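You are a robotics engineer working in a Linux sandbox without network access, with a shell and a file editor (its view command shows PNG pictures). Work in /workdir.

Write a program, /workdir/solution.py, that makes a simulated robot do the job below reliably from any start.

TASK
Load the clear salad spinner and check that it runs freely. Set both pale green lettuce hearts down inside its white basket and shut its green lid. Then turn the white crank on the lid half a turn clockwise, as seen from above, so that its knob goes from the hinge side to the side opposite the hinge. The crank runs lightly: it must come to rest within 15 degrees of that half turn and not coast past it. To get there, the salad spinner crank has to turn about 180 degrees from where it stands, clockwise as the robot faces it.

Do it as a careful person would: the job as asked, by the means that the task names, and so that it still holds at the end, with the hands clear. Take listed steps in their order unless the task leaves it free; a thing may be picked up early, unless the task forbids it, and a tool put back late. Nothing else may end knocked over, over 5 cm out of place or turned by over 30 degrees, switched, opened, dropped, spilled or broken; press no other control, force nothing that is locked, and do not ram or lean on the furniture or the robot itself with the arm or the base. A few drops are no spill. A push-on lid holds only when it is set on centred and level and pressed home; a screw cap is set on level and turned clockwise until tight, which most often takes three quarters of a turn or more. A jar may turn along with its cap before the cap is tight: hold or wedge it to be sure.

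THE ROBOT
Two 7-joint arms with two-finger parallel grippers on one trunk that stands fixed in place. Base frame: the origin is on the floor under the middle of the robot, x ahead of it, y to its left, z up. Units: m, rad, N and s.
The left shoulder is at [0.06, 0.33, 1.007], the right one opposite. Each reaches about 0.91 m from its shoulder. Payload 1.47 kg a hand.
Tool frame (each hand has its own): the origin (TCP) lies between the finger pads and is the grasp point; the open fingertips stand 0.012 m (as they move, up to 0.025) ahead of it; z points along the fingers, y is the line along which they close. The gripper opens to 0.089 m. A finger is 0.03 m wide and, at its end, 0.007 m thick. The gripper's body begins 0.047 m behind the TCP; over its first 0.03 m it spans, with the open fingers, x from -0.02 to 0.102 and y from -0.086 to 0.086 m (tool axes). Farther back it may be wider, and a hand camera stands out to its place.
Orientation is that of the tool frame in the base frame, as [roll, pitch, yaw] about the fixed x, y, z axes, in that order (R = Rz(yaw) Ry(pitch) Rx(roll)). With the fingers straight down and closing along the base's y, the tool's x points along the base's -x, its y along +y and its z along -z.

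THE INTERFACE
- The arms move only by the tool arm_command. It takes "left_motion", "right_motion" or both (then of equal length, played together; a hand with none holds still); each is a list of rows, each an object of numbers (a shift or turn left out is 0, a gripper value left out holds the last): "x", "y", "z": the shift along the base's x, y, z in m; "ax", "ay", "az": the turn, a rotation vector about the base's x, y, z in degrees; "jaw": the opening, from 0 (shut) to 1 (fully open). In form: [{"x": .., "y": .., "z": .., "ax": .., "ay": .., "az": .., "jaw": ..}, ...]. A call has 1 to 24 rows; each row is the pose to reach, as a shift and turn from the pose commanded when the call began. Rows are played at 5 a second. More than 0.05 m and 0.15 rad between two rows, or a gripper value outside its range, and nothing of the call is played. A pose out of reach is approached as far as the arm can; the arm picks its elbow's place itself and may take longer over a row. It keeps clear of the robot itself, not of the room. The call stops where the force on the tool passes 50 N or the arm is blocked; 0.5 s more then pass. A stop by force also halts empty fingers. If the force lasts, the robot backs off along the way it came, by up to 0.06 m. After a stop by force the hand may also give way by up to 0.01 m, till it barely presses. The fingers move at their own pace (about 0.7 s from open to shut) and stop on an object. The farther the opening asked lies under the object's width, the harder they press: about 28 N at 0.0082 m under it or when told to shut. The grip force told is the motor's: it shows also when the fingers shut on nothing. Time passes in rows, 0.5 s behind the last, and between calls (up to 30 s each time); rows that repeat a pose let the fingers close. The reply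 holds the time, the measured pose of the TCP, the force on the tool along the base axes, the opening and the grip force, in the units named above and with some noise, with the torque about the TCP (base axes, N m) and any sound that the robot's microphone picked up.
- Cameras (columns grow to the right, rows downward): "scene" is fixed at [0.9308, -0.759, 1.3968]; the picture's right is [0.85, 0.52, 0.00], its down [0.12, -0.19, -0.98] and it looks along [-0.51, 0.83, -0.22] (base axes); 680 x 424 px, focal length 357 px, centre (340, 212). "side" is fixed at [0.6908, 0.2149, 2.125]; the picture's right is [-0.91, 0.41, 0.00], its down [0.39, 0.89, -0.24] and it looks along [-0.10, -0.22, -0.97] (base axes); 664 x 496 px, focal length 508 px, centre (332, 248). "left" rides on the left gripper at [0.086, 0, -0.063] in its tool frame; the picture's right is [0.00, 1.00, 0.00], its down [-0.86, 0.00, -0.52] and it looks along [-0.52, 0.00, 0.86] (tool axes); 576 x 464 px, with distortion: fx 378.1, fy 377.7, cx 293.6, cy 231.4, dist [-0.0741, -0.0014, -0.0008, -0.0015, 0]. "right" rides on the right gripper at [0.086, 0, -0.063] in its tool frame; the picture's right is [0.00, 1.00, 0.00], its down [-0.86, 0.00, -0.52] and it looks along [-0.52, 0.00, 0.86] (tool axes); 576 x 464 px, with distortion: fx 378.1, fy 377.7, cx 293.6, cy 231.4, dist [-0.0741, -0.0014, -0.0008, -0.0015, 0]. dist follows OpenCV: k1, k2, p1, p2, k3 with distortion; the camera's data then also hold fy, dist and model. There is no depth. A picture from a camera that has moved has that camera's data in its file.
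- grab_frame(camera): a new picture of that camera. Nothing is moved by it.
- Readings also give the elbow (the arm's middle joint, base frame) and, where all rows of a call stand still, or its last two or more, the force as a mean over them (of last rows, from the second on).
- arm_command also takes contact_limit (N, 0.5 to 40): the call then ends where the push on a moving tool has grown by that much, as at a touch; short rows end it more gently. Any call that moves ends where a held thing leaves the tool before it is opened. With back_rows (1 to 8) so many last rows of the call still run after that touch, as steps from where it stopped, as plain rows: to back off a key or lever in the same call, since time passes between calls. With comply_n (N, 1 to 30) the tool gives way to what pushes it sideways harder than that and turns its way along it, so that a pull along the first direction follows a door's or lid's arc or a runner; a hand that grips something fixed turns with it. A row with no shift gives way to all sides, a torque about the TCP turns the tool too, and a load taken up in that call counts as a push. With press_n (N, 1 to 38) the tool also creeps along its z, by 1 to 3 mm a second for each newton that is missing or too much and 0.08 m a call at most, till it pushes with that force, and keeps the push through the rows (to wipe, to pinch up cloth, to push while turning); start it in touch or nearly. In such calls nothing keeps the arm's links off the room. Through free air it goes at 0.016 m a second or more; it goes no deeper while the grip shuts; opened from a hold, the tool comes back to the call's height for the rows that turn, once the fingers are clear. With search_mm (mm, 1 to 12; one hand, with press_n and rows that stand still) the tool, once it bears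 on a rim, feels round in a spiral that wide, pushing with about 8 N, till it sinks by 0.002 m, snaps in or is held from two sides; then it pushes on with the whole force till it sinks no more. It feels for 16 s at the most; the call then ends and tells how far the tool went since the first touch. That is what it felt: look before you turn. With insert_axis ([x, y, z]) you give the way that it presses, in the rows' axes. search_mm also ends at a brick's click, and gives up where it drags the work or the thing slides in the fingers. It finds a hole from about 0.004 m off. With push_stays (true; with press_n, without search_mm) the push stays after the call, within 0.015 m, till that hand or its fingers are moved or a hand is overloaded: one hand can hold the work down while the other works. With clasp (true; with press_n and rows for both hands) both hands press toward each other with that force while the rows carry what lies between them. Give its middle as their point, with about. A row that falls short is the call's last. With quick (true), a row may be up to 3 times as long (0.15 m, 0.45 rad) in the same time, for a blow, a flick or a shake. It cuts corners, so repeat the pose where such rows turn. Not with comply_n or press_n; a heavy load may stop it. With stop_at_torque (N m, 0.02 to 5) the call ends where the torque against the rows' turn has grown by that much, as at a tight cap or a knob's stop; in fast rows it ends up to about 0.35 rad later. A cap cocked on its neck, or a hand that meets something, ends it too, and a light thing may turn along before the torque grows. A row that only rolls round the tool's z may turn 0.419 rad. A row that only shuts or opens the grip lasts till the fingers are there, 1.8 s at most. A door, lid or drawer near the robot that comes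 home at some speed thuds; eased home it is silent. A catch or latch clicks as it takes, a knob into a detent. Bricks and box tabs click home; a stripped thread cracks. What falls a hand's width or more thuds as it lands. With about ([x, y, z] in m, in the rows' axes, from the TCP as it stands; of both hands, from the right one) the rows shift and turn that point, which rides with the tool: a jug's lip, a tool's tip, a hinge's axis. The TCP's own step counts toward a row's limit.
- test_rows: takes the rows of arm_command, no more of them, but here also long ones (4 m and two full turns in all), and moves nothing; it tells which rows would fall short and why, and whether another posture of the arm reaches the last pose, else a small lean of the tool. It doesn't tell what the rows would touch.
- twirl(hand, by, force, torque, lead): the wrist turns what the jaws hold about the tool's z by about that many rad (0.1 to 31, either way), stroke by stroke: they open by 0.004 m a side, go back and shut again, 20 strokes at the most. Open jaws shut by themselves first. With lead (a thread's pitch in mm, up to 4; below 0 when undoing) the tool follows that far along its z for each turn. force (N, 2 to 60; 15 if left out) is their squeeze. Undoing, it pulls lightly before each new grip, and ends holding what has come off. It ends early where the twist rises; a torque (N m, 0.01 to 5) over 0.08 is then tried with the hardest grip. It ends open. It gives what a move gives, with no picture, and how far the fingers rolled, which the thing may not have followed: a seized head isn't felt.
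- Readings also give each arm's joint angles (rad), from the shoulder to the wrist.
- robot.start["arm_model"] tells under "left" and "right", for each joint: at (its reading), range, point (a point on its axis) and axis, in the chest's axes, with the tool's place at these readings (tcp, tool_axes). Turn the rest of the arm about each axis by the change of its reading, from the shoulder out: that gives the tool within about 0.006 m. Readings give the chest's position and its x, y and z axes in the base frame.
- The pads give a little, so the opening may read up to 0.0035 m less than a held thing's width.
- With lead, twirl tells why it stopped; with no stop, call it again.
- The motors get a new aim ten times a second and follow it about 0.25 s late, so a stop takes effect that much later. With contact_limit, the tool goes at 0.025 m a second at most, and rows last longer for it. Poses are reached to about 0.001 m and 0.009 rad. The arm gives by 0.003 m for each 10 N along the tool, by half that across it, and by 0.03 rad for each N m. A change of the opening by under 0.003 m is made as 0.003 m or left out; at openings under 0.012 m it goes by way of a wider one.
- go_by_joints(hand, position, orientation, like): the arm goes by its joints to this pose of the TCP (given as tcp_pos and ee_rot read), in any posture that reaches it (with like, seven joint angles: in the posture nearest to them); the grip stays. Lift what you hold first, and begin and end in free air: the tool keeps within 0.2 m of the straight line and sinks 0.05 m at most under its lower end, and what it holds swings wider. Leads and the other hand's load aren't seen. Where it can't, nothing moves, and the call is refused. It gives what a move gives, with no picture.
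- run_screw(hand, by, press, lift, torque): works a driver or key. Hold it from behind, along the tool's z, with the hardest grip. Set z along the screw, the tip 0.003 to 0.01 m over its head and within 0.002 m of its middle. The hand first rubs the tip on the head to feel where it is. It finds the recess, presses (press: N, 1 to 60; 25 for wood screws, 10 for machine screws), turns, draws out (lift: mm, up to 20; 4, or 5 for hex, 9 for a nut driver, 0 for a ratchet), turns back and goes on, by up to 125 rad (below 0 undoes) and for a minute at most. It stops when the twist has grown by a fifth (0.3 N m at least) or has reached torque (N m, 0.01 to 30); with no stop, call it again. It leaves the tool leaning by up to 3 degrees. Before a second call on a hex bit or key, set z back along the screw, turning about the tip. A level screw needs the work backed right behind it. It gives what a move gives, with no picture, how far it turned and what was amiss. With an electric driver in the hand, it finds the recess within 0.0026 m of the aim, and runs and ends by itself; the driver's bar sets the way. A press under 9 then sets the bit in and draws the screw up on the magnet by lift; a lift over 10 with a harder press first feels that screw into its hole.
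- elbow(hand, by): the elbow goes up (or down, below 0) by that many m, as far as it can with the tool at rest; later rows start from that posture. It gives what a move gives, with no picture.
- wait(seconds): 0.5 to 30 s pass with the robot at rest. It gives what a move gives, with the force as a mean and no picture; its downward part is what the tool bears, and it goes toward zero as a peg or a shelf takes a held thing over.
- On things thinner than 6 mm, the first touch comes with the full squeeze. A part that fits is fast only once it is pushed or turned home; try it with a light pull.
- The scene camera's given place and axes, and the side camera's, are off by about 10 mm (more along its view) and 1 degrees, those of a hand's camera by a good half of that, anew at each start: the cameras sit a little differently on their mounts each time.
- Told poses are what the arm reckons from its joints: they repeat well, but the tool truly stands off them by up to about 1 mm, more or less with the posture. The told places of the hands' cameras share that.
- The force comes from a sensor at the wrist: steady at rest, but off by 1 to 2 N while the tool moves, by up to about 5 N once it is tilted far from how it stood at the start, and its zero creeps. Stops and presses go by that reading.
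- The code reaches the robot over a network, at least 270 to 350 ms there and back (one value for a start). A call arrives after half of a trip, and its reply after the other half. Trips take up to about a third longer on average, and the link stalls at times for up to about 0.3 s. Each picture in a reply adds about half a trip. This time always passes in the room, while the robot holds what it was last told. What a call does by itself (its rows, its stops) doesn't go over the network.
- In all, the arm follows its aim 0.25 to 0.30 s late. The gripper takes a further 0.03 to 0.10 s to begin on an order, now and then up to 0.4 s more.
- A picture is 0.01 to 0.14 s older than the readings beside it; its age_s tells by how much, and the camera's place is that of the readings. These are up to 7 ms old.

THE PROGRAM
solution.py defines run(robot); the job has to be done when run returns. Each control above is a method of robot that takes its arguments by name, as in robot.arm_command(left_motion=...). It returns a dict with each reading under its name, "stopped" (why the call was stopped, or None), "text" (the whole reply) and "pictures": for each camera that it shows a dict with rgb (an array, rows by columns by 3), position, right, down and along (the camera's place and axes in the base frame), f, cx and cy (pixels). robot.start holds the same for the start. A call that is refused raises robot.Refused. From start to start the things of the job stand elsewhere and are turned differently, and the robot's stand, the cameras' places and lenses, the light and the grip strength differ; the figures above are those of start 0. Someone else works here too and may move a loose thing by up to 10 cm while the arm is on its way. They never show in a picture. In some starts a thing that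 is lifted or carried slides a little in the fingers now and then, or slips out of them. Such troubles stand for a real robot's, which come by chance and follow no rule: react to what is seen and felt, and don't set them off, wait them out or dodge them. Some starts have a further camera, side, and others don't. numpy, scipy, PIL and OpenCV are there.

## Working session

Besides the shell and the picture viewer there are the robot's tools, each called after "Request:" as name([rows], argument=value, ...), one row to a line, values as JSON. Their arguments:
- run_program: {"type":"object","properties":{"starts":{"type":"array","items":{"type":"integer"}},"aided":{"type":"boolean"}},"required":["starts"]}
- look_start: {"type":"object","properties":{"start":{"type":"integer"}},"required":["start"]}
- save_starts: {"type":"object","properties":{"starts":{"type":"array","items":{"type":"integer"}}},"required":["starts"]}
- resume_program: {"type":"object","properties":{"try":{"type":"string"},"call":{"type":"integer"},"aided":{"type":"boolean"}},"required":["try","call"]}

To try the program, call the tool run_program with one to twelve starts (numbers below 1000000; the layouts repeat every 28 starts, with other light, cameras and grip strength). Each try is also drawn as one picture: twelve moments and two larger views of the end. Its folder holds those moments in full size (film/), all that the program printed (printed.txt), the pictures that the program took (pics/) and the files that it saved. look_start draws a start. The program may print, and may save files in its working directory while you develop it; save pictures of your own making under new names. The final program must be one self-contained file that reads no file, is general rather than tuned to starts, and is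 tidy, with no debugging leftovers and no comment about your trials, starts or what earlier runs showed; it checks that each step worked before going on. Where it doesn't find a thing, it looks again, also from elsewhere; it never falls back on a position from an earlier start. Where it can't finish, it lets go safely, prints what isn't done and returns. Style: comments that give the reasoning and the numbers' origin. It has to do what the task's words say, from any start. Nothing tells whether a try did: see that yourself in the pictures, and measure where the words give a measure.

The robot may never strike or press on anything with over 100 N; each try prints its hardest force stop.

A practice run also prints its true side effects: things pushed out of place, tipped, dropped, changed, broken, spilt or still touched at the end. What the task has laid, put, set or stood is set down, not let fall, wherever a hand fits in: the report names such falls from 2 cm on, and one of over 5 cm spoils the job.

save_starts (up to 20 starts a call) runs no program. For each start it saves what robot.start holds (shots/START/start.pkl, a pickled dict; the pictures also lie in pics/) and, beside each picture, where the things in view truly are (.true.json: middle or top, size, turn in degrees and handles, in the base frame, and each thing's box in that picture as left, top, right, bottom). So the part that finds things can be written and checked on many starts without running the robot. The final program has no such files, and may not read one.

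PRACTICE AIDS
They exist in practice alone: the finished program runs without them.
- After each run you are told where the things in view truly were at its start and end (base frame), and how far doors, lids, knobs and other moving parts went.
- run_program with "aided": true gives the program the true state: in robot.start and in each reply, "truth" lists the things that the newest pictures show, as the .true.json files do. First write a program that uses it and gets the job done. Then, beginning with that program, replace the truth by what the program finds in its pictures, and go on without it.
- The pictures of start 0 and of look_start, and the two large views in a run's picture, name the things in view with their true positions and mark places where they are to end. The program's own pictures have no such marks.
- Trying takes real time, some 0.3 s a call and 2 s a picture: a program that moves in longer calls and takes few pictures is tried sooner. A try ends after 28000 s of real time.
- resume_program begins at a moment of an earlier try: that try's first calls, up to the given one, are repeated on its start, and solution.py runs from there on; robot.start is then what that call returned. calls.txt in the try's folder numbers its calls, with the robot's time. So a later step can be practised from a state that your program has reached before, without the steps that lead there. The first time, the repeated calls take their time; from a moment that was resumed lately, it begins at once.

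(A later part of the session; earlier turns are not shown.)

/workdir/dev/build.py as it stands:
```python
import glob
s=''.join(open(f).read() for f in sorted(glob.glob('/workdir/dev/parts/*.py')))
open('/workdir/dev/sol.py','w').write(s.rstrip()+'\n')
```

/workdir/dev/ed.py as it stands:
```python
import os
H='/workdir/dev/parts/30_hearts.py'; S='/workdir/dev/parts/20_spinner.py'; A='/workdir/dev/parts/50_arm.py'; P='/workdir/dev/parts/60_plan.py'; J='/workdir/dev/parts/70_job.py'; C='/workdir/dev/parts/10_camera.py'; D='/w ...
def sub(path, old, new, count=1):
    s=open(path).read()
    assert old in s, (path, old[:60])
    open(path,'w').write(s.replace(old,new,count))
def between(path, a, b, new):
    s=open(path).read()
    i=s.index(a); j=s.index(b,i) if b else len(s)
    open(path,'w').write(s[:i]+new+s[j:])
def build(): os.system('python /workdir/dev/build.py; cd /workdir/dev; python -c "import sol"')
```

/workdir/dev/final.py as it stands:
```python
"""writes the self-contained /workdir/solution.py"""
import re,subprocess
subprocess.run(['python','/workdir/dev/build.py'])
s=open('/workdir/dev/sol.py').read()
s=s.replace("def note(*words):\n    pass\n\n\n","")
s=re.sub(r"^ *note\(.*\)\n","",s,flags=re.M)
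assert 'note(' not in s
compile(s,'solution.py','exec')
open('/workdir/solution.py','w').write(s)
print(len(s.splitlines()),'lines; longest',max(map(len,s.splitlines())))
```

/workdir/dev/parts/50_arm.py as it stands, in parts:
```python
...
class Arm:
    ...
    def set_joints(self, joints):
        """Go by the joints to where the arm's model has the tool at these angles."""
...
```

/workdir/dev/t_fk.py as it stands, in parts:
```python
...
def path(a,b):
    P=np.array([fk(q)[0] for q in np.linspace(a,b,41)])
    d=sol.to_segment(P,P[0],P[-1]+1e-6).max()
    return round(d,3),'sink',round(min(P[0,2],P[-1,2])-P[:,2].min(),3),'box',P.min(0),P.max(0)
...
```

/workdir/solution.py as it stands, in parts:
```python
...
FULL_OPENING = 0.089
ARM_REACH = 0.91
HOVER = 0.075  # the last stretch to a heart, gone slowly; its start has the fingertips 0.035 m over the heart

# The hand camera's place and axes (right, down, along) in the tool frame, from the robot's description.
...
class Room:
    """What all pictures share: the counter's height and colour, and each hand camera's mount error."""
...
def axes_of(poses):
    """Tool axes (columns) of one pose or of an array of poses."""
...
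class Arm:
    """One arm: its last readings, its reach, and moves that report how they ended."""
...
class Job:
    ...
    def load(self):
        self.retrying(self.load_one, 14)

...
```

```bash
cd /workdir/dev; python - <<'E'
from ed import *
sub(D, '''ARM_REACH = 0.91
''', '''ARM_REACH = 0.91
PLAIN_POSTURE = np.array([0, -0.915, 0, 1.9, 0, 1.375, 0])  # the joints at home: elbow up, wrist bent forward
''')
build()
E
cd ..; python - <<'E'
import pickle,numpy as np,sys
sys.path.insert(0,'dev'); import sol
np.set_printoptions(precision=3,suppress=True)
from scipy.spatial.transform import Rotation as R
for k in (0,7,20,27):
    s=pickle.load(open(f'shots/{k}/start.pkl','rb'))
    class Rb:
        start=s
        def go_by_joints(self,**kw):
            print(k,kw['hand'],np.array(kw['position']),np.abs(R.from_euler('xyz',kw['orientation']).as_matrix()-sol.axes_of(a.home)).max().round(4),a.home[:3]); return s
    for h in sol.HANDS:
        a=sol.Arm(Rb(),sol.Room(),h); a.set_joints(sol.PLAIN_POSTURE)
E
cp dev/diag3022.py solution.py
```

```text
0 left [0.33 0.33 1.36] 0.0027 [0.33 0.33 1.36]
0 right [ 0.33 -0.33  1.36] 0.0027 [ 0.33 -0.33  1.36]
7 left [0.33  0.33  1.359] 0.0028 [0.33 0.33 1.36]
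7 right [ 0.33  -0.33   1.359] 0.0026 [ 0.33 -0.33  1.36]
20 left [0.33 0.33 1.36] 0.0027 [0.33 0.33 1.36]
20 right [ 0.33 -0.33  1.36] 0.0026 [ 0.33 -0.33  1.36]
27 left [0.33  0.33  1.359] 0.0026 [0.33 0.33 1.36]
27 right [ 0.33  -0.33   1.359] 0.0027 [ 0.33 -0.33  1.36]
```

Request:
resume_program(try="044_start3022", call=62)

```text
start 3022: the program ran to its end; ended at 147 s after 15 calls; force stops 0; side effects: none; picture: runs/048_start3022/film.png
truly, at the start (base frame, m): lettuce heart middle [0.57, 0.356, 0.932], turned 102.0 degrees; salad spinner basket inside top [0.65, 0.0, 0.926], turned -90.0 degrees; lettuce heart middle [0.54, -0.332, 0.93], turned -147.0 degrees; salad spinner lid middle [0.782, 0.0, 1.172], turned to 90.0 degrees (shut 0.0, open 100.0); salad spinner crank middle [0.808, 0.0, 1.137], turned to -90.0 degrees (shut 0.0, open 360.0)
truly, at the end (base frame, m): lettuce heart middle [0.57, 0.356, 0.932], turned 102.0 degrees; salad spinner basket inside top [0.65, 0.0, 0.926], turned -89.0 degrees; lettuce heart middle [0.647, -0.031, 0.946], turned -133.0 degrees; salad spinner lid middle [0.783, 0.0, 1.172], turned to 90.0 degrees (shut 0.0, open 100.0); salad spinner crank middle [0.808, 0.0, 1.137], turned to -90.0 degrees (shut 0.0, open 360.0)
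truly, parts that move: salad spinner lid turns from 0 (shut) to 100 (open) degrees: 90 at the start, 90 to 90 on the way, 90 at the end; salad spinner crank turns from 0 (shut) to 360 (open) degrees: -90 at the start, -90 to -90 on the way, -90 at the end; salad spinner basket turns from 0 (shut) to 360 (open) degrees: -1.3 at the start, -1.3 to -1.3 on the way, -1.3 at the end; peninsula top drawer slides from 0 (shut) to 408 (open) mm: 0 at the start, 0 to 0 on the way, 0 at the end; dumpling press lever turns from 0 (shut) to 105 (open) degrees: 105 at the start, 105 to 105 on the way, 105 at the end
```

```bash
cd /workdir; cp dev/good_v7.py solution.py; d=$(ls -d runs/* | tail -1); echo $d; cut -c1-200 $d/log.txt | tail -n +10
```

```text
runs/048_start3022
5 test every row is in reach
6 arm L 9  t 134.1 p [0.3306, 0.3287, 1.3596] F [1.2, -0.4, 0.5] w 0.0888 0.0 e 1.29 q [-1.1, -0.4, 0.3, 1.2, -2.5, -1.7, 2.7]
7 go_ L 0 {'hand': 'left'} t 137.0 p [0.3502, 0.268, 1.7026] F [1.7, -1.5, 1.0] w 0.0888 0.0 e 1.27 q [-0.6, -0.7, 0.2, 1.6, -1.1, -0.2, 1.2]
8 go_ L 0 {'hand': 'left'} t 140.1 p [0.3305, 0.3299, 1.3596] F [1.8, -0.5, 0.2] w 0.0888 0.0 e 1.23 q [0.0, -0.9, 0.0, 1.9, -0.0, 1.4, 0.0]
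   # pose [ 0.331  0.33   1.36  44.805  0.101  0.038] q [0.003, -0.915, 0.0, 1.901, -0.003, 1.375, 0.003]
   # grasp [ 0.567  0.356  0.939 -0.349  9.994 92.   ]
9 test every row is in reach
   # shaft [  0.671  -0.016   1.098  16.217  -4.279 105.781] [  0.671  -0.016   0.958   5.774   1.632 105.781]
10 test every row is in reach
   # grasp [ 0.567  0.356  0.939 -0.349  9.994 92.   ]
11 test every row is in reach
   # shaft [  0.671  -0.016   1.098  16.217  -4.279 105.781] [  0.671  -0.016   0.958   5.774   1.632 105.781]
12 test every row is in reach
   # grasp [ 0.567  0.355  0.939 -0.523 14.991 92.   ]
13 test every row is in reach
   # shaft [ 0.67  -0.008  1.098 17.304 -1.217 90.781] [ 0.67  -0.008  0.958  5.931  5.081 90.781]
14 test every row is in reach
   # pose [ 0.331  0.33   1.36  44.805  0.101  0.038] q [0.003, -0.915, 0.0, 1.901, -0.003, 1.375, 0.003]
```

```bash
cd /workdir; python dev/final.py; awk 'length>120' solution.py; diff dev/good_v6.py solution.py; cp solution.py dev/good_v8.py
```

```text
1604 lines; longest 120
15a16
> PLAIN_POSTURE = np.array([0, -0.915, 0, 1.9, 0, 1.375, 0])  # the joints at home: elbow up, wrist bent forward
739,743c740,749
<     def unwind(self):
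<         """Go home by the joints, into the plain posture there: elbow up, wrist bent forward."""
<         angles = Rotation.from_matrix(axes_of(self.home)).as_euler('xyz')
<         self.reply = self.robot.go_by_joints(hand=self.hand, position=self.home[:3].tolist(),
<                                              orientation=angles.tolist(), like=[0, -0.915, 0, 1.9, 0, 1.375, 0])
---
>     def set_joints(self, joints):
>         """Go by the joints to where the arm's model has the tool at these angles."""
>         model = self.robot.start['arm_model'][self.hand]
>         place, axes = np.array(model['tcp']), np.array(model['tool_axes'])
>         for point, axis, change in list(zip(model['point'], model['axis'], joints - model['at']))[::-1]:
>             turn = Rotation.from_rotvec(np.multiply(axis, change))
>             place, axes = point + turn.apply(place - point), turn.apply(axes)
>         self.reply = self.robot.go_by_joints(
>             hand=self.hand, position=(place + self.robot.start['chest position']).tolist(),
>             orientation=Rotation.from_matrix(axes.T).as_euler('xyz').tolist(), like=joints.tolist())
745a752,759
>     def unwind(self):
>         """Go home by the joints, into the plain posture there."""
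>         joints = np.array(self.reading('joint angles'))
>         # A wrist that is bent backward swings the tool up by 0.35 m as it comes over; one move may stray 0.2 m.
>         if joints[5] < 0:
>             self.set_joints((joints + PLAIN_POSTURE) / 2)
>         self.set_joints(PLAIN_POSTURE)
> 
1289a1304,1307
>             if plan is None:
>                 # The arm's own posture may be what is in the way, and parking puts that right.
>                 self.withdraw()
>                 plan = self.choose(heart)
```

Request:
run_program(starts=[3024,3025,3026,3027,3028,3029,3030,3031,3032,3033,3034,3035])

```text
start 3024: the program ran to its end; ended at 303 s after 157 calls; force stops 0; side effects: none; picture: runs/049_start3024/film.png
truly, at the start (base frame, m): lettuce heart middle [0.534, 0.386, 0.932], turned -85.0 degrees; salad spinner basket inside top [0.65, -0.05, 0.926], turned -90.0 degrees; lettuce heart middle [0.631, -0.226, 0.93], turned 162.0 degrees; salad spinner lid middle [0.782, -0.05, 1.172], turned to 90.0 degrees (shut 0.0, open 100.0); salad spinner crank middle [0.808, -0.05, 1.137], turned to -90.0 degrees (shut 0.0, open 360.0)
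truly, at the end (base frame, m): lettuce heart middle [0.671, -0.032, 0.938], turned -73.0 degrees; salad spinner basket inside top [0.65, -0.05, 0.926], turned -54.0 degrees; lettuce heart middle [0.613, -0.051, 0.946], turned 179.0 degrees; salad spinner lid middle [0.646, -0.05, 1.044], turned to -0.0 degrees (shut 0.0, open 100.0); salad spinner crank middle [0.619, -0.051, 1.07], turned to 88.9 degrees (shut 0.0, open 360.0)
truly, parts that move: salad spinner lid turns from 0 (shut) to 100 (open) degrees: 90 at the start, -0 to 90 on the way, -0 at the end; salad spinner crank turns from 0 (shut) to 360 (open) degrees: -90 at the start, -90 to 88.9 on the way, 88.9 at the end; salad spinner basket turns from 0 (shut) to 360 (open) degrees: -0 at the start, -0 to 684.2 on the way, 684.2 at the end; peninsula top drawer slides from 0 (shut) to 408 (open) mm: 0 at the start, 0 to 0 on the way, 0 at the end; dumpling press lever turns from 0 (shut) to 105 (open) degrees: 105 at the start, 105 to 105 on the way, 105 at the end; coffee mill crank turns from 0 (shut) to 360 (open) degrees: 0 at the start, 0 to 0 on the way, 0 at the end; coffee mill drawer slides from 0 (shut) to 75 (open) mm: 0 at the start, 0 to 0 on the way, 0 at the end; nutcracker lever turns from 0 (shut) to 105 (open) degrees: 105 at the start, 105 to 105 on the way, 105 at the end
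Trying again: what the left hand held slipped out of its fingers
Done: both hearts are in the basket, the lid is shut and the crank has made half a turn.

start 3025: the program ran to its end; ended at 348 s after 190 calls; force stops 0; side effects: none; picture: runs/049_start3025/film.png
truly, at the start (base frame, m): lettuce heart middle [0.628, 0.28, 0.932], turned -138.0 degrees; salad spinner basket inside top [0.65, -0.05, 0.926], turned -90.0 degrees; lettuce heart middle [0.631, -0.443, 0.93], turned -150.0 degrees; salad spinner lid middle [0.782, -0.05, 1.172], turned to 90.0 degrees (shut 0.0, open 100.0); salad spinner crank middle [0.808, -0.05, 1.137], turned to -90.0 degrees (shut 0.0, open 360.0)
truly, at the end (base frame, m): lettuce heart middle [0.625, -0.047, 0.948], turned -121.0 degrees; salad spinner basket inside top [0.65, -0.05, 0.926], turned -41.0 degrees; lettuce heart middle [0.673, -0.078, 0.946], turned -76.0 degrees; salad spinner lid middle [0.646, -0.05, 1.044], turned to -0.0 degrees (shut 0.0, open 100.0); salad spinner crank middle [0.619, -0.05, 1.07], turned to 90.2 degrees (shut 0.0, open 360.0)
truly, parts that move: salad spinner lid turns from 0 (shut) to 100 (open) degrees: 90 at the start, -0 to 90.3 on the way, -0 at the end; salad spinner crank turns from 0 (shut) to 360 (open) degrees: -90 at the start, -90 to 90.2 on the way, 90.2 at the end; salad spinner basket turns from 0 (shut) to 360 (open) degrees: -0 at the start, -16.9 to 670.6 on the way, 670.6 at the end; dumpling press lever turns from 0 (shut) to 105 (open) degrees: 105 at the start, 105 to 105 on the way, 105 at the end; peninsula top drawer slides from 0 (shut) to 408 (open) mm: 0 at the start, 0 to 0 on the way, 0 at the end; peninsula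 third drawer slides from 0 (shut) to 408 (open) mm: 0 at the start, 0 to 0 on the way, 0 at the end; coffee mill crank turns from 0 (shut) to 360 (open) degrees: 0 at the start, 0 to 0 on the way, 0 at the end; coffee mill drawer slides from 0 (shut) to 75 (open) mm: 0 at the start, 0 to 0 on the way, 0 at the end
Trying again: what the left hand held slipped out of its fingers
Trying again: what the right hand held slipped out of its fingers
Done: both hearts are in the basket, the lid is shut and the crank has made half a turn.

start 3026: the program ran to its end; ended at 282 s after 139 calls; force stops 0; side effects: none; picture: runs/049_start3026/film.png
truly, at the start (base frame, m): lettuce heart middle [0.579, 0.345, 0.932], turned -90.0 degrees; salad spinner basket inside top [0.65, 0.05, 0.926], turned -90.0 degrees; lettuce heart middle [0.657, -0.306, 0.93], turned 2.0 degrees; salad spinner lid middle [0.782, 0.05, 1.172], turned to 90.0 degrees (shut 0.0, open 100.0); salad spinner crank middle [0.808, 0.05, 1.137], turned to -90.0 degrees (shut 0.0, open 360.0)
truly, at the end (base frame, m): lettuce heart middle [0.642, 0.023, 0.948], turned -60.0 degrees; salad spinner basket inside top [0.649, 0.05, 0.926], turned -52.0 degrees; lettuce heart middle [0.686, 0.074, 0.946], turned 1.0 degrees; salad spinner lid middle [0.645, 0.05, 1.044], turned to -0.0 degrees (shut 0.0, open 100.0); salad spinner crank middle [0.618, 0.049, 1.07], turned to 89.1 degrees (shut 0.0, open 360.0)
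truly, parts that move: salad spinner lid turns from 0 (shut) to 100 (open) degrees: 90 at the start, -0 to 90 on the way, -0 at the end; salad spinner crank turns from 0 (shut) to 360 (open) degrees: -90 at the start, -90 to 89.1 on the way, 89.1 at the end; salad spinner basket turns from 0 (shut) to 360 (open) degrees: -0 at the start, -0 to 681.4 on the way, 681.4 at the end; peninsula top drawer slides from 0 (shut) to 408 (open) mm: 0 at the start, 0 to 0 on the way, 0 at the end; dumpling press lever turns from 0 (shut) to 105 (open) degrees: 105 at the start, 105 to 105 on the way, 105 at the end; peninsula third drawer slides from 0 (shut) to 408 (open) mm: 0 at the start, 0 to 0 on the way, 0 at the end; coffee mill crank turns from 0 (shut) to 360 (open) degrees: 0 at the start, 0 to 0 on the way, 0 at the end; coffee mill drawer slides from 0 (shut) to 75 (open) mm: 0 at the start, 0 to 0 on the way, 0 at the end
Done: both hearts are in the basket, the lid is shut and the crank has made half a turn.

start 3027: the program ran to its end; ended at 261 s after 132 calls; force stops 0; side effects: none; picture: runs/049_start3027/film.png
truly, at the start (base frame, m): lettuce heart middle [0.376, 0.557, 0.932], turned 26.0 degrees; salad spinner basket inside top [0.495, 0.424, 0.926], turned -45.0 degrees; lettuce heart middle [0.684, 0.123, 0.93], turned 27.0 degrees; salad spinner lid middle [0.589, 0.518, 1.172], turned to 90.0 degrees (shut 0.0, open 100.0); salad spinner crank middle [0.607, 0.536, 1.137], turned to -90.0 degrees (shut 0.0, open 360.0); dumpling press lever middle [0.453, 0.906, 1.023], turned to 105.0 degrees (shut 0.0, open 105.0); dumpling press middle [0.38, 0.833, 0.935], turned -45.0 degrees; filled dumpling wrapper middle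 [0.477, 0.689, 0.931], turned -45.0 degrees; blue-sprig dumpling plate middle [0.502, 0.714, 0.919], turned 41.0 degrees
truly, at the end (base frame, m): lettuce heart middle [0.53, 0.422, 0.948], turned 38.0 degrees; salad spinner basket inside top [0.495, 0.424, 0.926], turned -11.0 degrees; lettuce heart middle [0.47, 0.411, 0.946], turned 79.0 degrees; salad spinner lid middle [0.493, 0.422, 1.044], turned to -0.0 degrees (shut 0.0, open 100.0); salad spinner crank middle [0.473, 0.403, 1.07], turned to 90.5 degrees (shut 0.0, open 360.0); salad spinner basket middle [0.495, 0.424, 0.958], turned to 685.8 degrees (shut 0.0, open 360.0)
truly, parts that move: salad spinner lid turns from 0 (shut) to 100 (open) degrees: 90 at the start, -0 to 90.1 on the way, -0 at the end; salad spinner crank turns from 0 (shut) to 360 (open) degrees: -90 at the start, -90 to 90.5 on the way, 90.5 at the end; dumpling press lever turns from 0 (shut) to 105 (open) degrees: 105 at the start, 105 to 105 on the way, 105 at the end; salad spinner basket turns from 0 (shut) to 360 (open) degrees: -0 at the start, -1.1 to 685.8 on the way, 685.8 at the end; coffee mill crank turns from 0 (shut) to 360 (open) degrees: 0 at the start, 0 to 0 on the way, 0 at the end; coffee mill drawer slides from 0 (shut) to 75 (open) mm: 0 at the start, 0 to 0 on the way, 0 at the end; peninsula top drawer slides from 0 (shut) to 408 (open) mm: 0 at the start, 0 to 0 on the way, 0 at the end; peninsula third drawer slides from 0 (shut) to 408 (open) mm: 0 at the start, 0 to 0 on the way, 0 at the end
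Done: both hearts are in the basket, the lid is shut and the crank has made half a turn.

start 3028: the program ran to its end; ended at 299 s after 152 calls; force stops 0; side effects: none; picture: runs/049_start3028/film.png
truly, at the start (base frame, m): lettuce heart middle [0.643, 0.357, 0.932], turned -23.0 degrees; salad spinner basket inside top [0.65, 0.0, 0.926], turned -90.0 degrees; lettuce heart middle [0.532, -0.425, 0.93], turned 130.0 degrees; salad spinner lid middle [0.782, 0.0, 1.172], turned to 90.0 degrees (shut 0.0, open 100.0); salad spinner crank middle [0.808, 0.0, 1.137], turned to -90.0 degrees (shut 0.0, open 360.0)
truly, at the end (base frame, m): lettuce heart middle [0.684, -0.024, 0.948], turned -12.0 degrees; salad spinner basket inside top [0.65, 0.0, 0.926], turned -58.0 degrees; lettuce heart middle [0.617, 0.014, 0.946], turned -160.0 degrees; salad spinner lid middle [0.646, 0.0, 1.044], turned to -0.0 degrees (shut 0.0, open 100.0); salad spinner crank middle [0.619, 0.0, 1.07], turned to 90.0 degrees (shut 0.0, open 360.0)
truly, parts that move: salad spinner lid turns from 0 (shut) to 100 (open) degrees: 90 at the start, -0 to 90 on the way, -0 at the end; salad spinner crank turns from 0 (shut) to 360 (open) degrees: -90 at the start, -90 to 90 on the way, 90 at the end; salad spinner basket turns from 0 (shut) to 360 (open) degrees: -0 at the start, -0 to 688.2 on the way, 688.2 at the end; coffee mill crank turns from 0 (shut) to 360 (open) degrees: 0 at the start, 0 to 0 on the way, 0 at the end; coffee mill drawer slides from 0 (shut) to 75 (open) mm: 0 at the start, 0 to 0 on the way, 0 at the end; peninsula top drawer slides from 0 (shut) to 408 (open) mm: 0 at the start, 0 to 0 on the way, 0 at the end; peninsula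 third drawer slides from 0 (shut) to 408 (open) mm: 0 at the start, 0 to 0 on the way, 0 at the end; dumpling press lever turns from 0 (shut) to 105 (open) degrees: 105 at the start, 105 to 105 on the way, 105 at the end
Done: both hearts are in the basket, the lid is shut and the crank has made half a turn.

start 3029: the program ran to its end; ended at 274 s after 136 calls; force stops 0; side effects: none; picture: runs/049_start3029/film.png
truly, at the start (base frame, m): lettuce heart middle [0.517, 0.352, 0.932], turned -144.0 degrees; salad spinner basket inside top [0.65, 0.05, 0.926], turned -90.0 degrees; lettuce heart middle [0.583, -0.331, 0.93], turned -40.0 degrees; salad spinner lid middle [0.782, 0.05, 1.172], turned to 90.0 degrees (shut 0.0, open 100.0); salad spinner crank middle [0.808, 0.05, 1.137], turned to -90.0 degrees (shut 0.0, open 360.0)
truly, at the end (base frame, m): lettuce heart middle [0.612, 0.065, 0.948], turned -131.0 degrees; salad spinner basket inside top [0.65, 0.05, 0.926], turned -57.0 degrees; lettuce heart middle [0.682, 0.041, 0.946], turned -8.0 degrees; salad spinner lid middle [0.646, 0.05, 1.044], turned to -0.0 degrees (shut 0.0, open 100.0); salad spinner crank middle [0.619, 0.05, 1.07], turned to 90.3 degrees (shut 0.0, open 360.0)
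truly, parts that move: salad spinner lid turns from 0 (shut) to 100 (open) degrees: 90 at the start, -0 to 90 on the way, -0 at the end; salad spinner crank turns from 0 (shut) to 360 (open) degrees: -90 at the start, -90 to 90.3 on the way, 90.3 at the end; salad spinner basket turns from 0 (shut) to 360 (open) degrees: -0 at the start, -0 to 686.7 on the way, 686.7 at the end; peninsula top drawer slides from 0 (shut) to 408 (open) mm: 0 at the start, 0 to 0 on the way, 0 at the end; peninsula third drawer slides from 0 (shut) to 408 (open) mm: 0 at the start, 0 to 0 on the way, 0 at the end; coffee mill crank turns from 0 (shut) to 360 (open) degrees: 0 at the start, 0 to 0 on the way, 0 at the end; coffee mill drawer slides from 0 (shut) to 75 (open) mm: 0 at the start, 0 to 0 on the way, 0 at the end; nutcracker lever turns from 0 (shut) to 105 (open) degrees: 105 at the start, 105 to 105 on the way, 105 at the end
Done: both hearts are in the basket, the lid is shut and the crank has made half a turn.

start 3030: the program ran to its end; ended at 274 s after 137 calls; force stops 0; side effects: none; picture: runs/049_start3030/film.png
truly, at the start (base frame, m): lettuce heart middle [0.691, 0.28, 0.932], turned -46.0 degrees; salad spinner basket inside top [0.65, 0.0, 0.926], turned -90.0 degrees; lettuce heart middle [0.547, -0.395, 0.93], turned 172.0 degrees; salad spinner lid middle [0.782, 0.0, 1.172], turned to 90.0 degrees (shut 0.0, open 100.0); salad spinner crank middle [0.808, 0.0, 1.137], turned to -90.0 degrees (shut 0.0, open 360.0)
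truly, at the end (base frame, m): lettuce heart middle [0.623, -0.012, 0.948], turned -8.0 degrees; salad spinner basket inside top [0.649, 0.0, 0.926], turned -58.0 degrees; lettuce heart middle [0.675, 0.03, 0.946], turned -148.0 degrees; salad spinner lid middle [0.645, 0.001, 1.044], turned to -0.0 degrees (shut 0.0, open 100.0); salad spinner crank middle [0.618, 0.001, 1.07], turned to 90.1 degrees (shut 0.0, open 360.0)
truly, parts that move: salad spinner lid turns from 0 (shut) to 100 (open) degrees: 90 at the start, -0 to 90 on the way, -0 at the end; salad spinner crank turns from 0 (shut) to 360 (open) degrees: -90 at the start, -90 to 90.1 on the way, 90.1 at the end; salad spinner basket turns from 0 (shut) to 360 (open) degrees: -0 at the start, -0.4 to 687.7 on the way, 687.7 at the end; dumpling press lever turns from 0 (shut) to 105 (open) degrees: 105 at the start, 105 to 105 on the way, 105 at the end; peninsula top drawer slides from 0 (shut) to 408 (open) mm: 0 at the start, 0 to 0 on the way, 0 at the end; coffee mill drawer slides from 0 (shut) to 75 (open) mm: 0 at the start, 0 to 0 on the way, 0 at the end; peninsula third drawer slides from 0 (shut) to 408 (open) mm: 0 at the start, 0 to 0 on the way, 0 at the end; coffee mill crank turns from 0 (shut) to 360 (open) degrees: 0 at the start, 0 to 0 on the way, 0 at the end
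Done: both hearts are in the basket, the lid is shut and the crank has made half a turn.

start 3031: the program ran to its end; ended at 271 s after 141 calls; force stops 0; side effects: none; picture: runs/049_start3031/film.png
truly, at the start (base frame, m): lettuce heart middle [0.694, 0.339, 0.932], turned -10.0 degrees; salad spinner basket inside top [0.65, -0.1, 0.926], turned -90.0 degrees; lettuce heart middle [0.558, -0.368, 0.93], turned 138.0 degrees; salad spinner lid middle [0.782, -0.1, 1.172], turned to 90.0 degrees (shut 0.0, open 100.0); salad spinner crank middle [0.808, -0.1, 1.137], turned to -90.0 degrees (shut 0.0, open 360.0)
truly, at the end (base frame, m): lettuce heart middle [0.69, -0.079, 0.948], turned 19.0 degrees; salad spinner basket inside top [0.65, -0.1, 0.926], turned -55.0 degrees; lettuce heart middle [0.614, -0.107, 0.946], turned 163.0 degrees; salad spinner lid middle [0.646, -0.1, 1.044], turned to -0.0 degrees (shut 0.0, open 100.0); salad spinner crank middle [0.618, -0.1, 1.07], turned to 89.6 degrees (shut 0.0, open 360.0)
truly, parts that move: salad spinner lid turns from 0 (shut) to 100 (open) degrees: 90 at the start, -0 to 90 on the way, -0 at the end; salad spinner crank turns from 0 (shut) to 360 (open) degrees: -90 at the start, -90 to 89.6 on the way, 89.6 at the end; salad spinner basket turns from 0 (shut) to 360 (open) degrees: -0 at the start, -0.7 to 684.3 on the way, 684.3 at the end; coffee mill crank turns from 0 (shut) to 360 (open) degrees: 0 at the start, 0 to 0 on the way, 0 at the end; coffee mill drawer slides from 0 (shut) to 75 (open) mm: 0 at the start, 0 to 0 on the way, 0 at the end; peninsula top drawer slides from 0 (shut) to 408 (open) mm: 0 at the start, 0 to 0 on the way, 0 at the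 end; peninsula third drawer slides from 0 (shut) to 408 (open) mm: 0 at the start, 0 to 0 on the way, 0 at the end; dumpling press lever turns from 0 (shut) to 105 (open) degrees: 105 at the start, 105 to 105 on the way, 105 at the end
Done: both hearts are in the basket, the lid is shut and the crank has made half a turn.

start 3032: the program ran to its end; ended at 306 s after 157 calls; force stops 0; side effects: none; picture: runs/049_start3032/film.png
truly, at the start (base frame, m): lettuce heart middle [0.618, 0.408, 0.932], turned -4.0 degrees; salad spinner basket inside top [0.65, 0.05, 0.926], turned -90.0 degrees; lettuce heart middle [0.73, -0.423, 0.93], turned 86.0 degrees; salad spinner lid middle [0.782, 0.05, 1.172], turned to 90.0 degrees (shut 0.0, open 100.0); salad spinner crank middle [0.808, 0.05, 1.137], turned to -90.0 degrees (shut 0.0, open 360.0)
truly, at the end (base frame, m): lettuce heart middle [0.611, 0.053, 0.948], turned -6.0 degrees; salad spinner basket inside top [0.649, 0.05, 0.926], turned -52.0 degrees; lettuce heart middle [0.677, 0.039, 0.946], turned 112.0 degrees; salad spinner lid middle [0.645, 0.05, 1.044], turned to -0.0 degrees (shut 0.0, open 100.0); salad spinner crank middle [0.618, 0.051, 1.07], turned to 90.4 degrees (shut 0.0, open 360.0)
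truly, parts that move: salad spinner lid turns from 0 (shut) to 100 (open) degrees: 90 at the start, -0 to 90 on the way, -0 at the end; salad spinner crank turns from 0 (shut) to 360 (open) degrees: -90 at the start, -90 to 90.4 on the way, 90.4 at the end; salad spinner basket turns from 0 (shut) to 360 (open) degrees: -0 at the start, -2.8 to 682.1 on the way, 682.1 at the end; coffee mill crank turns from 0 (shut) to 360 (open) degrees: 0 at the start, 0 to 0 on the way, 0 at the end; nutcracker lever turns from 0 (shut) to 105 (open) degrees: 105 at the start, 105 to 105 on the way, 105 at the end; coffee mill drawer slides from 0 (shut) to 75 (open) mm: 0 at the start, 0 to 0 on the way, 0 at the end; peninsula top drawer slides from 0 (shut) to 408 (open) mm: 0 at the start, 0 to 0 on the way, 0 at the end; dumpling press lever turns from 0 (shut) to 105 (open) degrees: 105 at the start, 105 to 105 on the way, 105 at the end
Done: both hearts are in the basket, the lid is shut and the crank has made half a turn.

start 3033: the program ran to its end; ended at 388 s after 203 calls; force stops 0; side effects: none; picture: runs/049_start3033/film.png
truly, at the start (base frame, m): lettuce heart middle [0.661, 0.248, 0.932], turned 12.0 degrees; salad spinner basket inside top [0.65, 0.0, 0.926], turned -90.0 degrees; lettuce heart middle [0.578, -0.458, 0.93], turned 141.0 degrees; salad spinner lid middle [0.782, 0.0, 1.172], turned to 90.0 degrees (shut 0.0, open 100.0); salad spinner crank middle [0.808, 0.0, 1.137], turned to -90.0 degrees (shut 0.0, open 360.0)
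truly, at the end (base frame, m): lettuce heart middle [0.678, -0.028, 0.948], turned -9.0 degrees; salad spinner basket inside top [0.651, 0.0, 0.926], turned -64.0 degrees; lettuce heart middle [0.623, 0.014, 0.946], turned -162.0 degrees; salad spinner lid middle [0.647, 0.0, 1.044], turned to -0.0 degrees (shut 0.0, open 100.0); salad spinner crank middle [0.62, 0.0, 1.07], turned to 90.1 degrees (shut 0.0, open 360.0)
truly, parts that move: salad spinner lid turns from 0 (shut) to 100 (open) degrees: 90 at the start, -0 to 90 on the way, -0 at the end; salad spinner crank turns from 0 (shut) to 360 (open) degrees: -90 at the start, -90 to 90.1 on the way, 90.1 at the end; salad spinner basket turns from 0 (shut) to 360 (open) degrees: -0 at the start, -0 to 693.4 on the way, 693.4 at the end; peninsula top drawer slides from 0 (shut) to 408 (open) mm: 0 at the start, 0 to 0 on the way, 0 at the end; dumpling press lever turns from 0 (shut) to 105 (open) degrees: 105 at the start, 105 to 105 on the way, 105 at the end; coffee mill drawer slides from 0 (shut) to 75 (open) mm: 0 at the start, 0 to 0 on the way, 0 at the end; peninsula third drawer slides from 0 (shut) to 408 (open) mm: 0 at the start, 0 to 0 on the way, 0 at the end; coffee mill crank turns from 0 (shut) to 360 (open) degrees: 0 at the start, 0 to 0 on the way, 0 at the end
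Trying again: what the left hand held slipped out of its fingers
Done: both hearts are in the basket, the lid is shut and the crank has made half a turn.

start 3034: the program ran to its end; ended at 363 s after 189 calls; force stops 0; side effects: none; picture: runs/049_start3034/film.png
truly, at the start (base frame, m): lettuce heart middle [0.648, 0.375, 0.932], turned 153.0 degrees; salad spinner basket inside top [0.65, 0.05, 0.926], turned -90.0 degrees; lettuce heart middle [0.562, -0.215, 0.93], turned -25.0 degrees; salad spinner lid middle [0.782, 0.05, 1.172], turned to 90.0 degrees (shut 0.0, open 100.0); salad spinner crank middle [0.808, 0.05, 1.137], turned to -90.0 degrees (shut 0.0, open 360.0)
truly, at the end (base frame, m): lettuce heart middle [0.667, 0.022, 0.946], turned 142.0 degrees; salad spinner basket inside top [0.65, 0.05, 0.926], turned -60.0 degrees; lettuce heart middle [0.623, 0.069, 0.946], turned 22.0 degrees; salad spinner lid middle [0.646, 0.05, 1.044], turned to -0.0 degrees (shut 0.0, open 100.0); salad spinner crank middle [0.618, 0.051, 1.07], turned to 90.7 degrees (shut 0.0, open 360.0)
truly, parts that move: salad spinner lid turns from 0 (shut) to 100 (open) degrees: 90 at the start, -0 to 90 on the way, -0 at the end; salad spinner crank turns from 0 (shut) to 360 (open) degrees: -90 at the start, -90 to 90.7 on the way, 90.7 at the end; salad spinner basket turns from 0 (shut) to 360 (open) degrees: -0 at the start, -0.5 to 689.8 on the way, 689.8 at the end; coffee mill crank turns from 0 (shut) to 360 (open) degrees: 0 at the start, 0 to 0 on the way, 0 at the end; coffee mill drawer slides from 0 (shut) to 75 (open) mm: 0 at the start, 0 to 0 on the way, 0 at the end; peninsula top drawer slides from 0 (shut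) to 408 (open) mm: 0 at the start, 0 to 0 on the way, 0 at the end; peninsula third drawer slides from 0 (shut) to 408 (open) mm: 0 at the start, 0 to 0 on the way, 0 at the end; dumpling press lever turns from 0 (shut) to 105 (open) degrees: 105 at the start, 105 to 105 on the way, 105 at the end
Trying again: what the left hand held slipped out of its fingers
Done: both hearts are in the basket, the lid is shut and the crank has made half a turn.

start 3035: the program ran to its end; ended at 449 s after 249 calls; force stops 0; side effects: none; picture: runs/049_start3035/film.png
truly, at the start (base frame, m): lettuce heart middle [0.582, 0.491, 0.932], turned -110.0 degrees; salad spinner basket inside top [0.65, 0.05, 0.926], turned -90.0 degrees; lettuce heart middle [0.534, -0.342, 0.93], turned 67.0 degrees; salad spinner lid middle [0.782, 0.05, 1.172], turned to 90.0 degrees (shut 0.0, open 100.0); salad spinner crank middle [0.808, 0.05, 1.137], turned to -90.0 degrees (shut 0.0, open 360.0)
truly, at the end (base frame, m): lettuce heart middle [0.612, 0.064, 0.948], turned -53.0 degrees; salad spinner basket inside top [0.65, 0.049, 0.926], turned -61.0 degrees; lettuce heart middle [0.676, 0.037, 0.946], turned 104.0 degrees; salad spinner lid middle [0.646, 0.049, 1.044], turned to -0.0 degrees (shut 0.0, open 100.0); salad spinner crank middle [0.618, 0.05, 1.07], turned to 90.9 degrees (shut 0.0, open 360.0)
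truly, parts that move: salad spinner lid turns from 0 (shut) to 100 (open) degrees: 90 at the start, -0 to 90 on the way, -0 at the end; salad spinner crank turns from 0 (shut) to 360 (open) degrees: -90 at the start, -90 to 90.9 on the way, 90.9 at the end; salad spinner basket turns from 0 (shut) to 360 (open) degrees: -0 at the start, -0 to 690.6 on the way, 690.6 at the end; coffee mill crank turns from 0 (shut) to 360 (open) degrees: 0 at the start, 0 to 0 on the way, 0 at the end; coffee mill drawer slides from 0 (shut) to 75 (open) mm: 0 at the start, 0 to 0 on the way, 0 at the end; peninsula top drawer slides from 0 (shut) to 408 (open) mm: 0 at the start, 0 to 0 on the way, 0 at the end; dumpling press lever turns from 0 (shut) to 105 (open) degrees: 105 at the start, 105 to 105 on the way, 105 at the end; peninsula third drawer slides from 0 (shut) to 408 (open) mm: 0 at the start, 0 to 0 on the way, 0 at the end
Trying again: what the left hand held slipped out of its fingers
Trying again: the left arm found no way to a pose
Done: both hearts are in the basket, the lid is shut and the crank has made half a turn.
```

```bash
cd /workdir; cat > dev/pm.py <<'E'
import glob,cv2,numpy as np,sys
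fs=sorted(glob.glob(f'runs/{sys.argv[1]}/pics/*.png'))
fs=[f for f in fs if not f.split('/')[-1].startswith('000')][int(sys.argv[2]):int(sys.argv[3])]
ims=[]
for f in fs:
    im=cv2.resize(cv2.imread(f),(288,232))
    cv2.putText(im,f.split('/')[-1][:-4],(4,18),0,0.6,(0,0,255),2)
    ims.append(im)
while len(ims)%6: ims.append(np.zeros_like(ims[0]))
cv2.imwrite(sys.argv[4],np.vstack([np.hstack(ims[i:i+6]) for i in range(0,len(ims),6)]))
E
python dev/pm.py 049_start3024 6 24 /tmp/a.png; python dev/pm.py 049_start3035 6 42 /tmp/b.png; sed -n 20,215p runs/049_start3035/calls.txt | awk '{printf "%s:%d%s ", $1,$2,substr($4,1,2)}'
```

```text
20:49ar 21:49gr 22:50te 23:53ar 24:53gr 25:56te 26:57te 27:57te 28:61ar 29:61gr 30:65ar 31:65gr 32:66ar 33:68ar 34:69ar 35:71ar 36:72ar 37:74wa 38:75wa 39:76ar 40:78ar 41:79wa 42:81ar 43:81te 44:85ar 45:91ar 46:94ar 47:95ar 48:99ar 49:99te 50:102ar 51:102gr 52:103te 53:106ar 54:107te 55:109ar 56:109gr 57:111te 58:114ar 59:114gr 60:116te 61:117te 62:118te 63:121ar 64:121gr 65:125ar 66:125gr 67:127ar 68:128ar 69:129ar 70:131ar 71:133ar 72:134wa 73:136ar 74:136te 75:138ar 76:139ar 77:139te 78:143ar 79:143te 80:146ar 81:146gr 82:147te 83:150ar 84:151gr 85:152te 86:156ar 87:156gr 88:157te 89:161ar 90:161gr 91:162te 92:165ar 93:165gr 94:166te 95:169ar 96:169te 97:172ar 98:173gr 99:173te 100:177ar 101:177gr 102:178te 103:181ar 104:181gr 105:182te 106:185ar 107:188te 108:191ar 109:191gr 110:193te 111:195te 112:195te 113:200ar 114:200gr 115:204ar 116:205gr 117:206ar 118:208ar 119:210ar 120:211ar 121:212ar 122:213wa 123:215ar 124:216ar 125:218wa 126:219ar 127:220te 128:220te 129:220te 130:221te 131:221te 132:221te 133:222te 134:223ar 135:227ar 136:228ar 137:230ar 138:230te 139:235ar 140:235te 141:239ar 142:239gr 143:240te 144:243ar 145:243gr 146:244te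 147:249ar 148:249gr 149:251te 150:255ar 151:255gr 152:256te 153:259ar 154:259gr 155:260te 156:263ar 157:264te 158:267ar 159:267gr 160:268te 161:272ar 162:272gr 163:273te 164:276ar 165:276gr 166:277te 167:280ar 168:283te 169:285ar 170:286gr 171:288te 172:290te 173:290te 174:294ar 175:295gr 176:299ar 177:299gr 178:300ar 179:301ar 180:302ar 181:304ar 182:305wa 183:306ar 184:308ar 185:309wa 186:311ar 187:312te 188:312te 189:317ar 190:324ar 191:327ar 192:328ar 193:331ar 194:332te 195:335ar 196:335gr 197:336te 198:340ar 199:340gr 200:341te 201:343ar 202:344gr 203:346ar 204:349ar 205:350ar 206:353ar 207:355ar 208:356ar 209:357te 210:359ar 211:359gr 212:360te 213:364ar 214:365gr 215:370ar 
```

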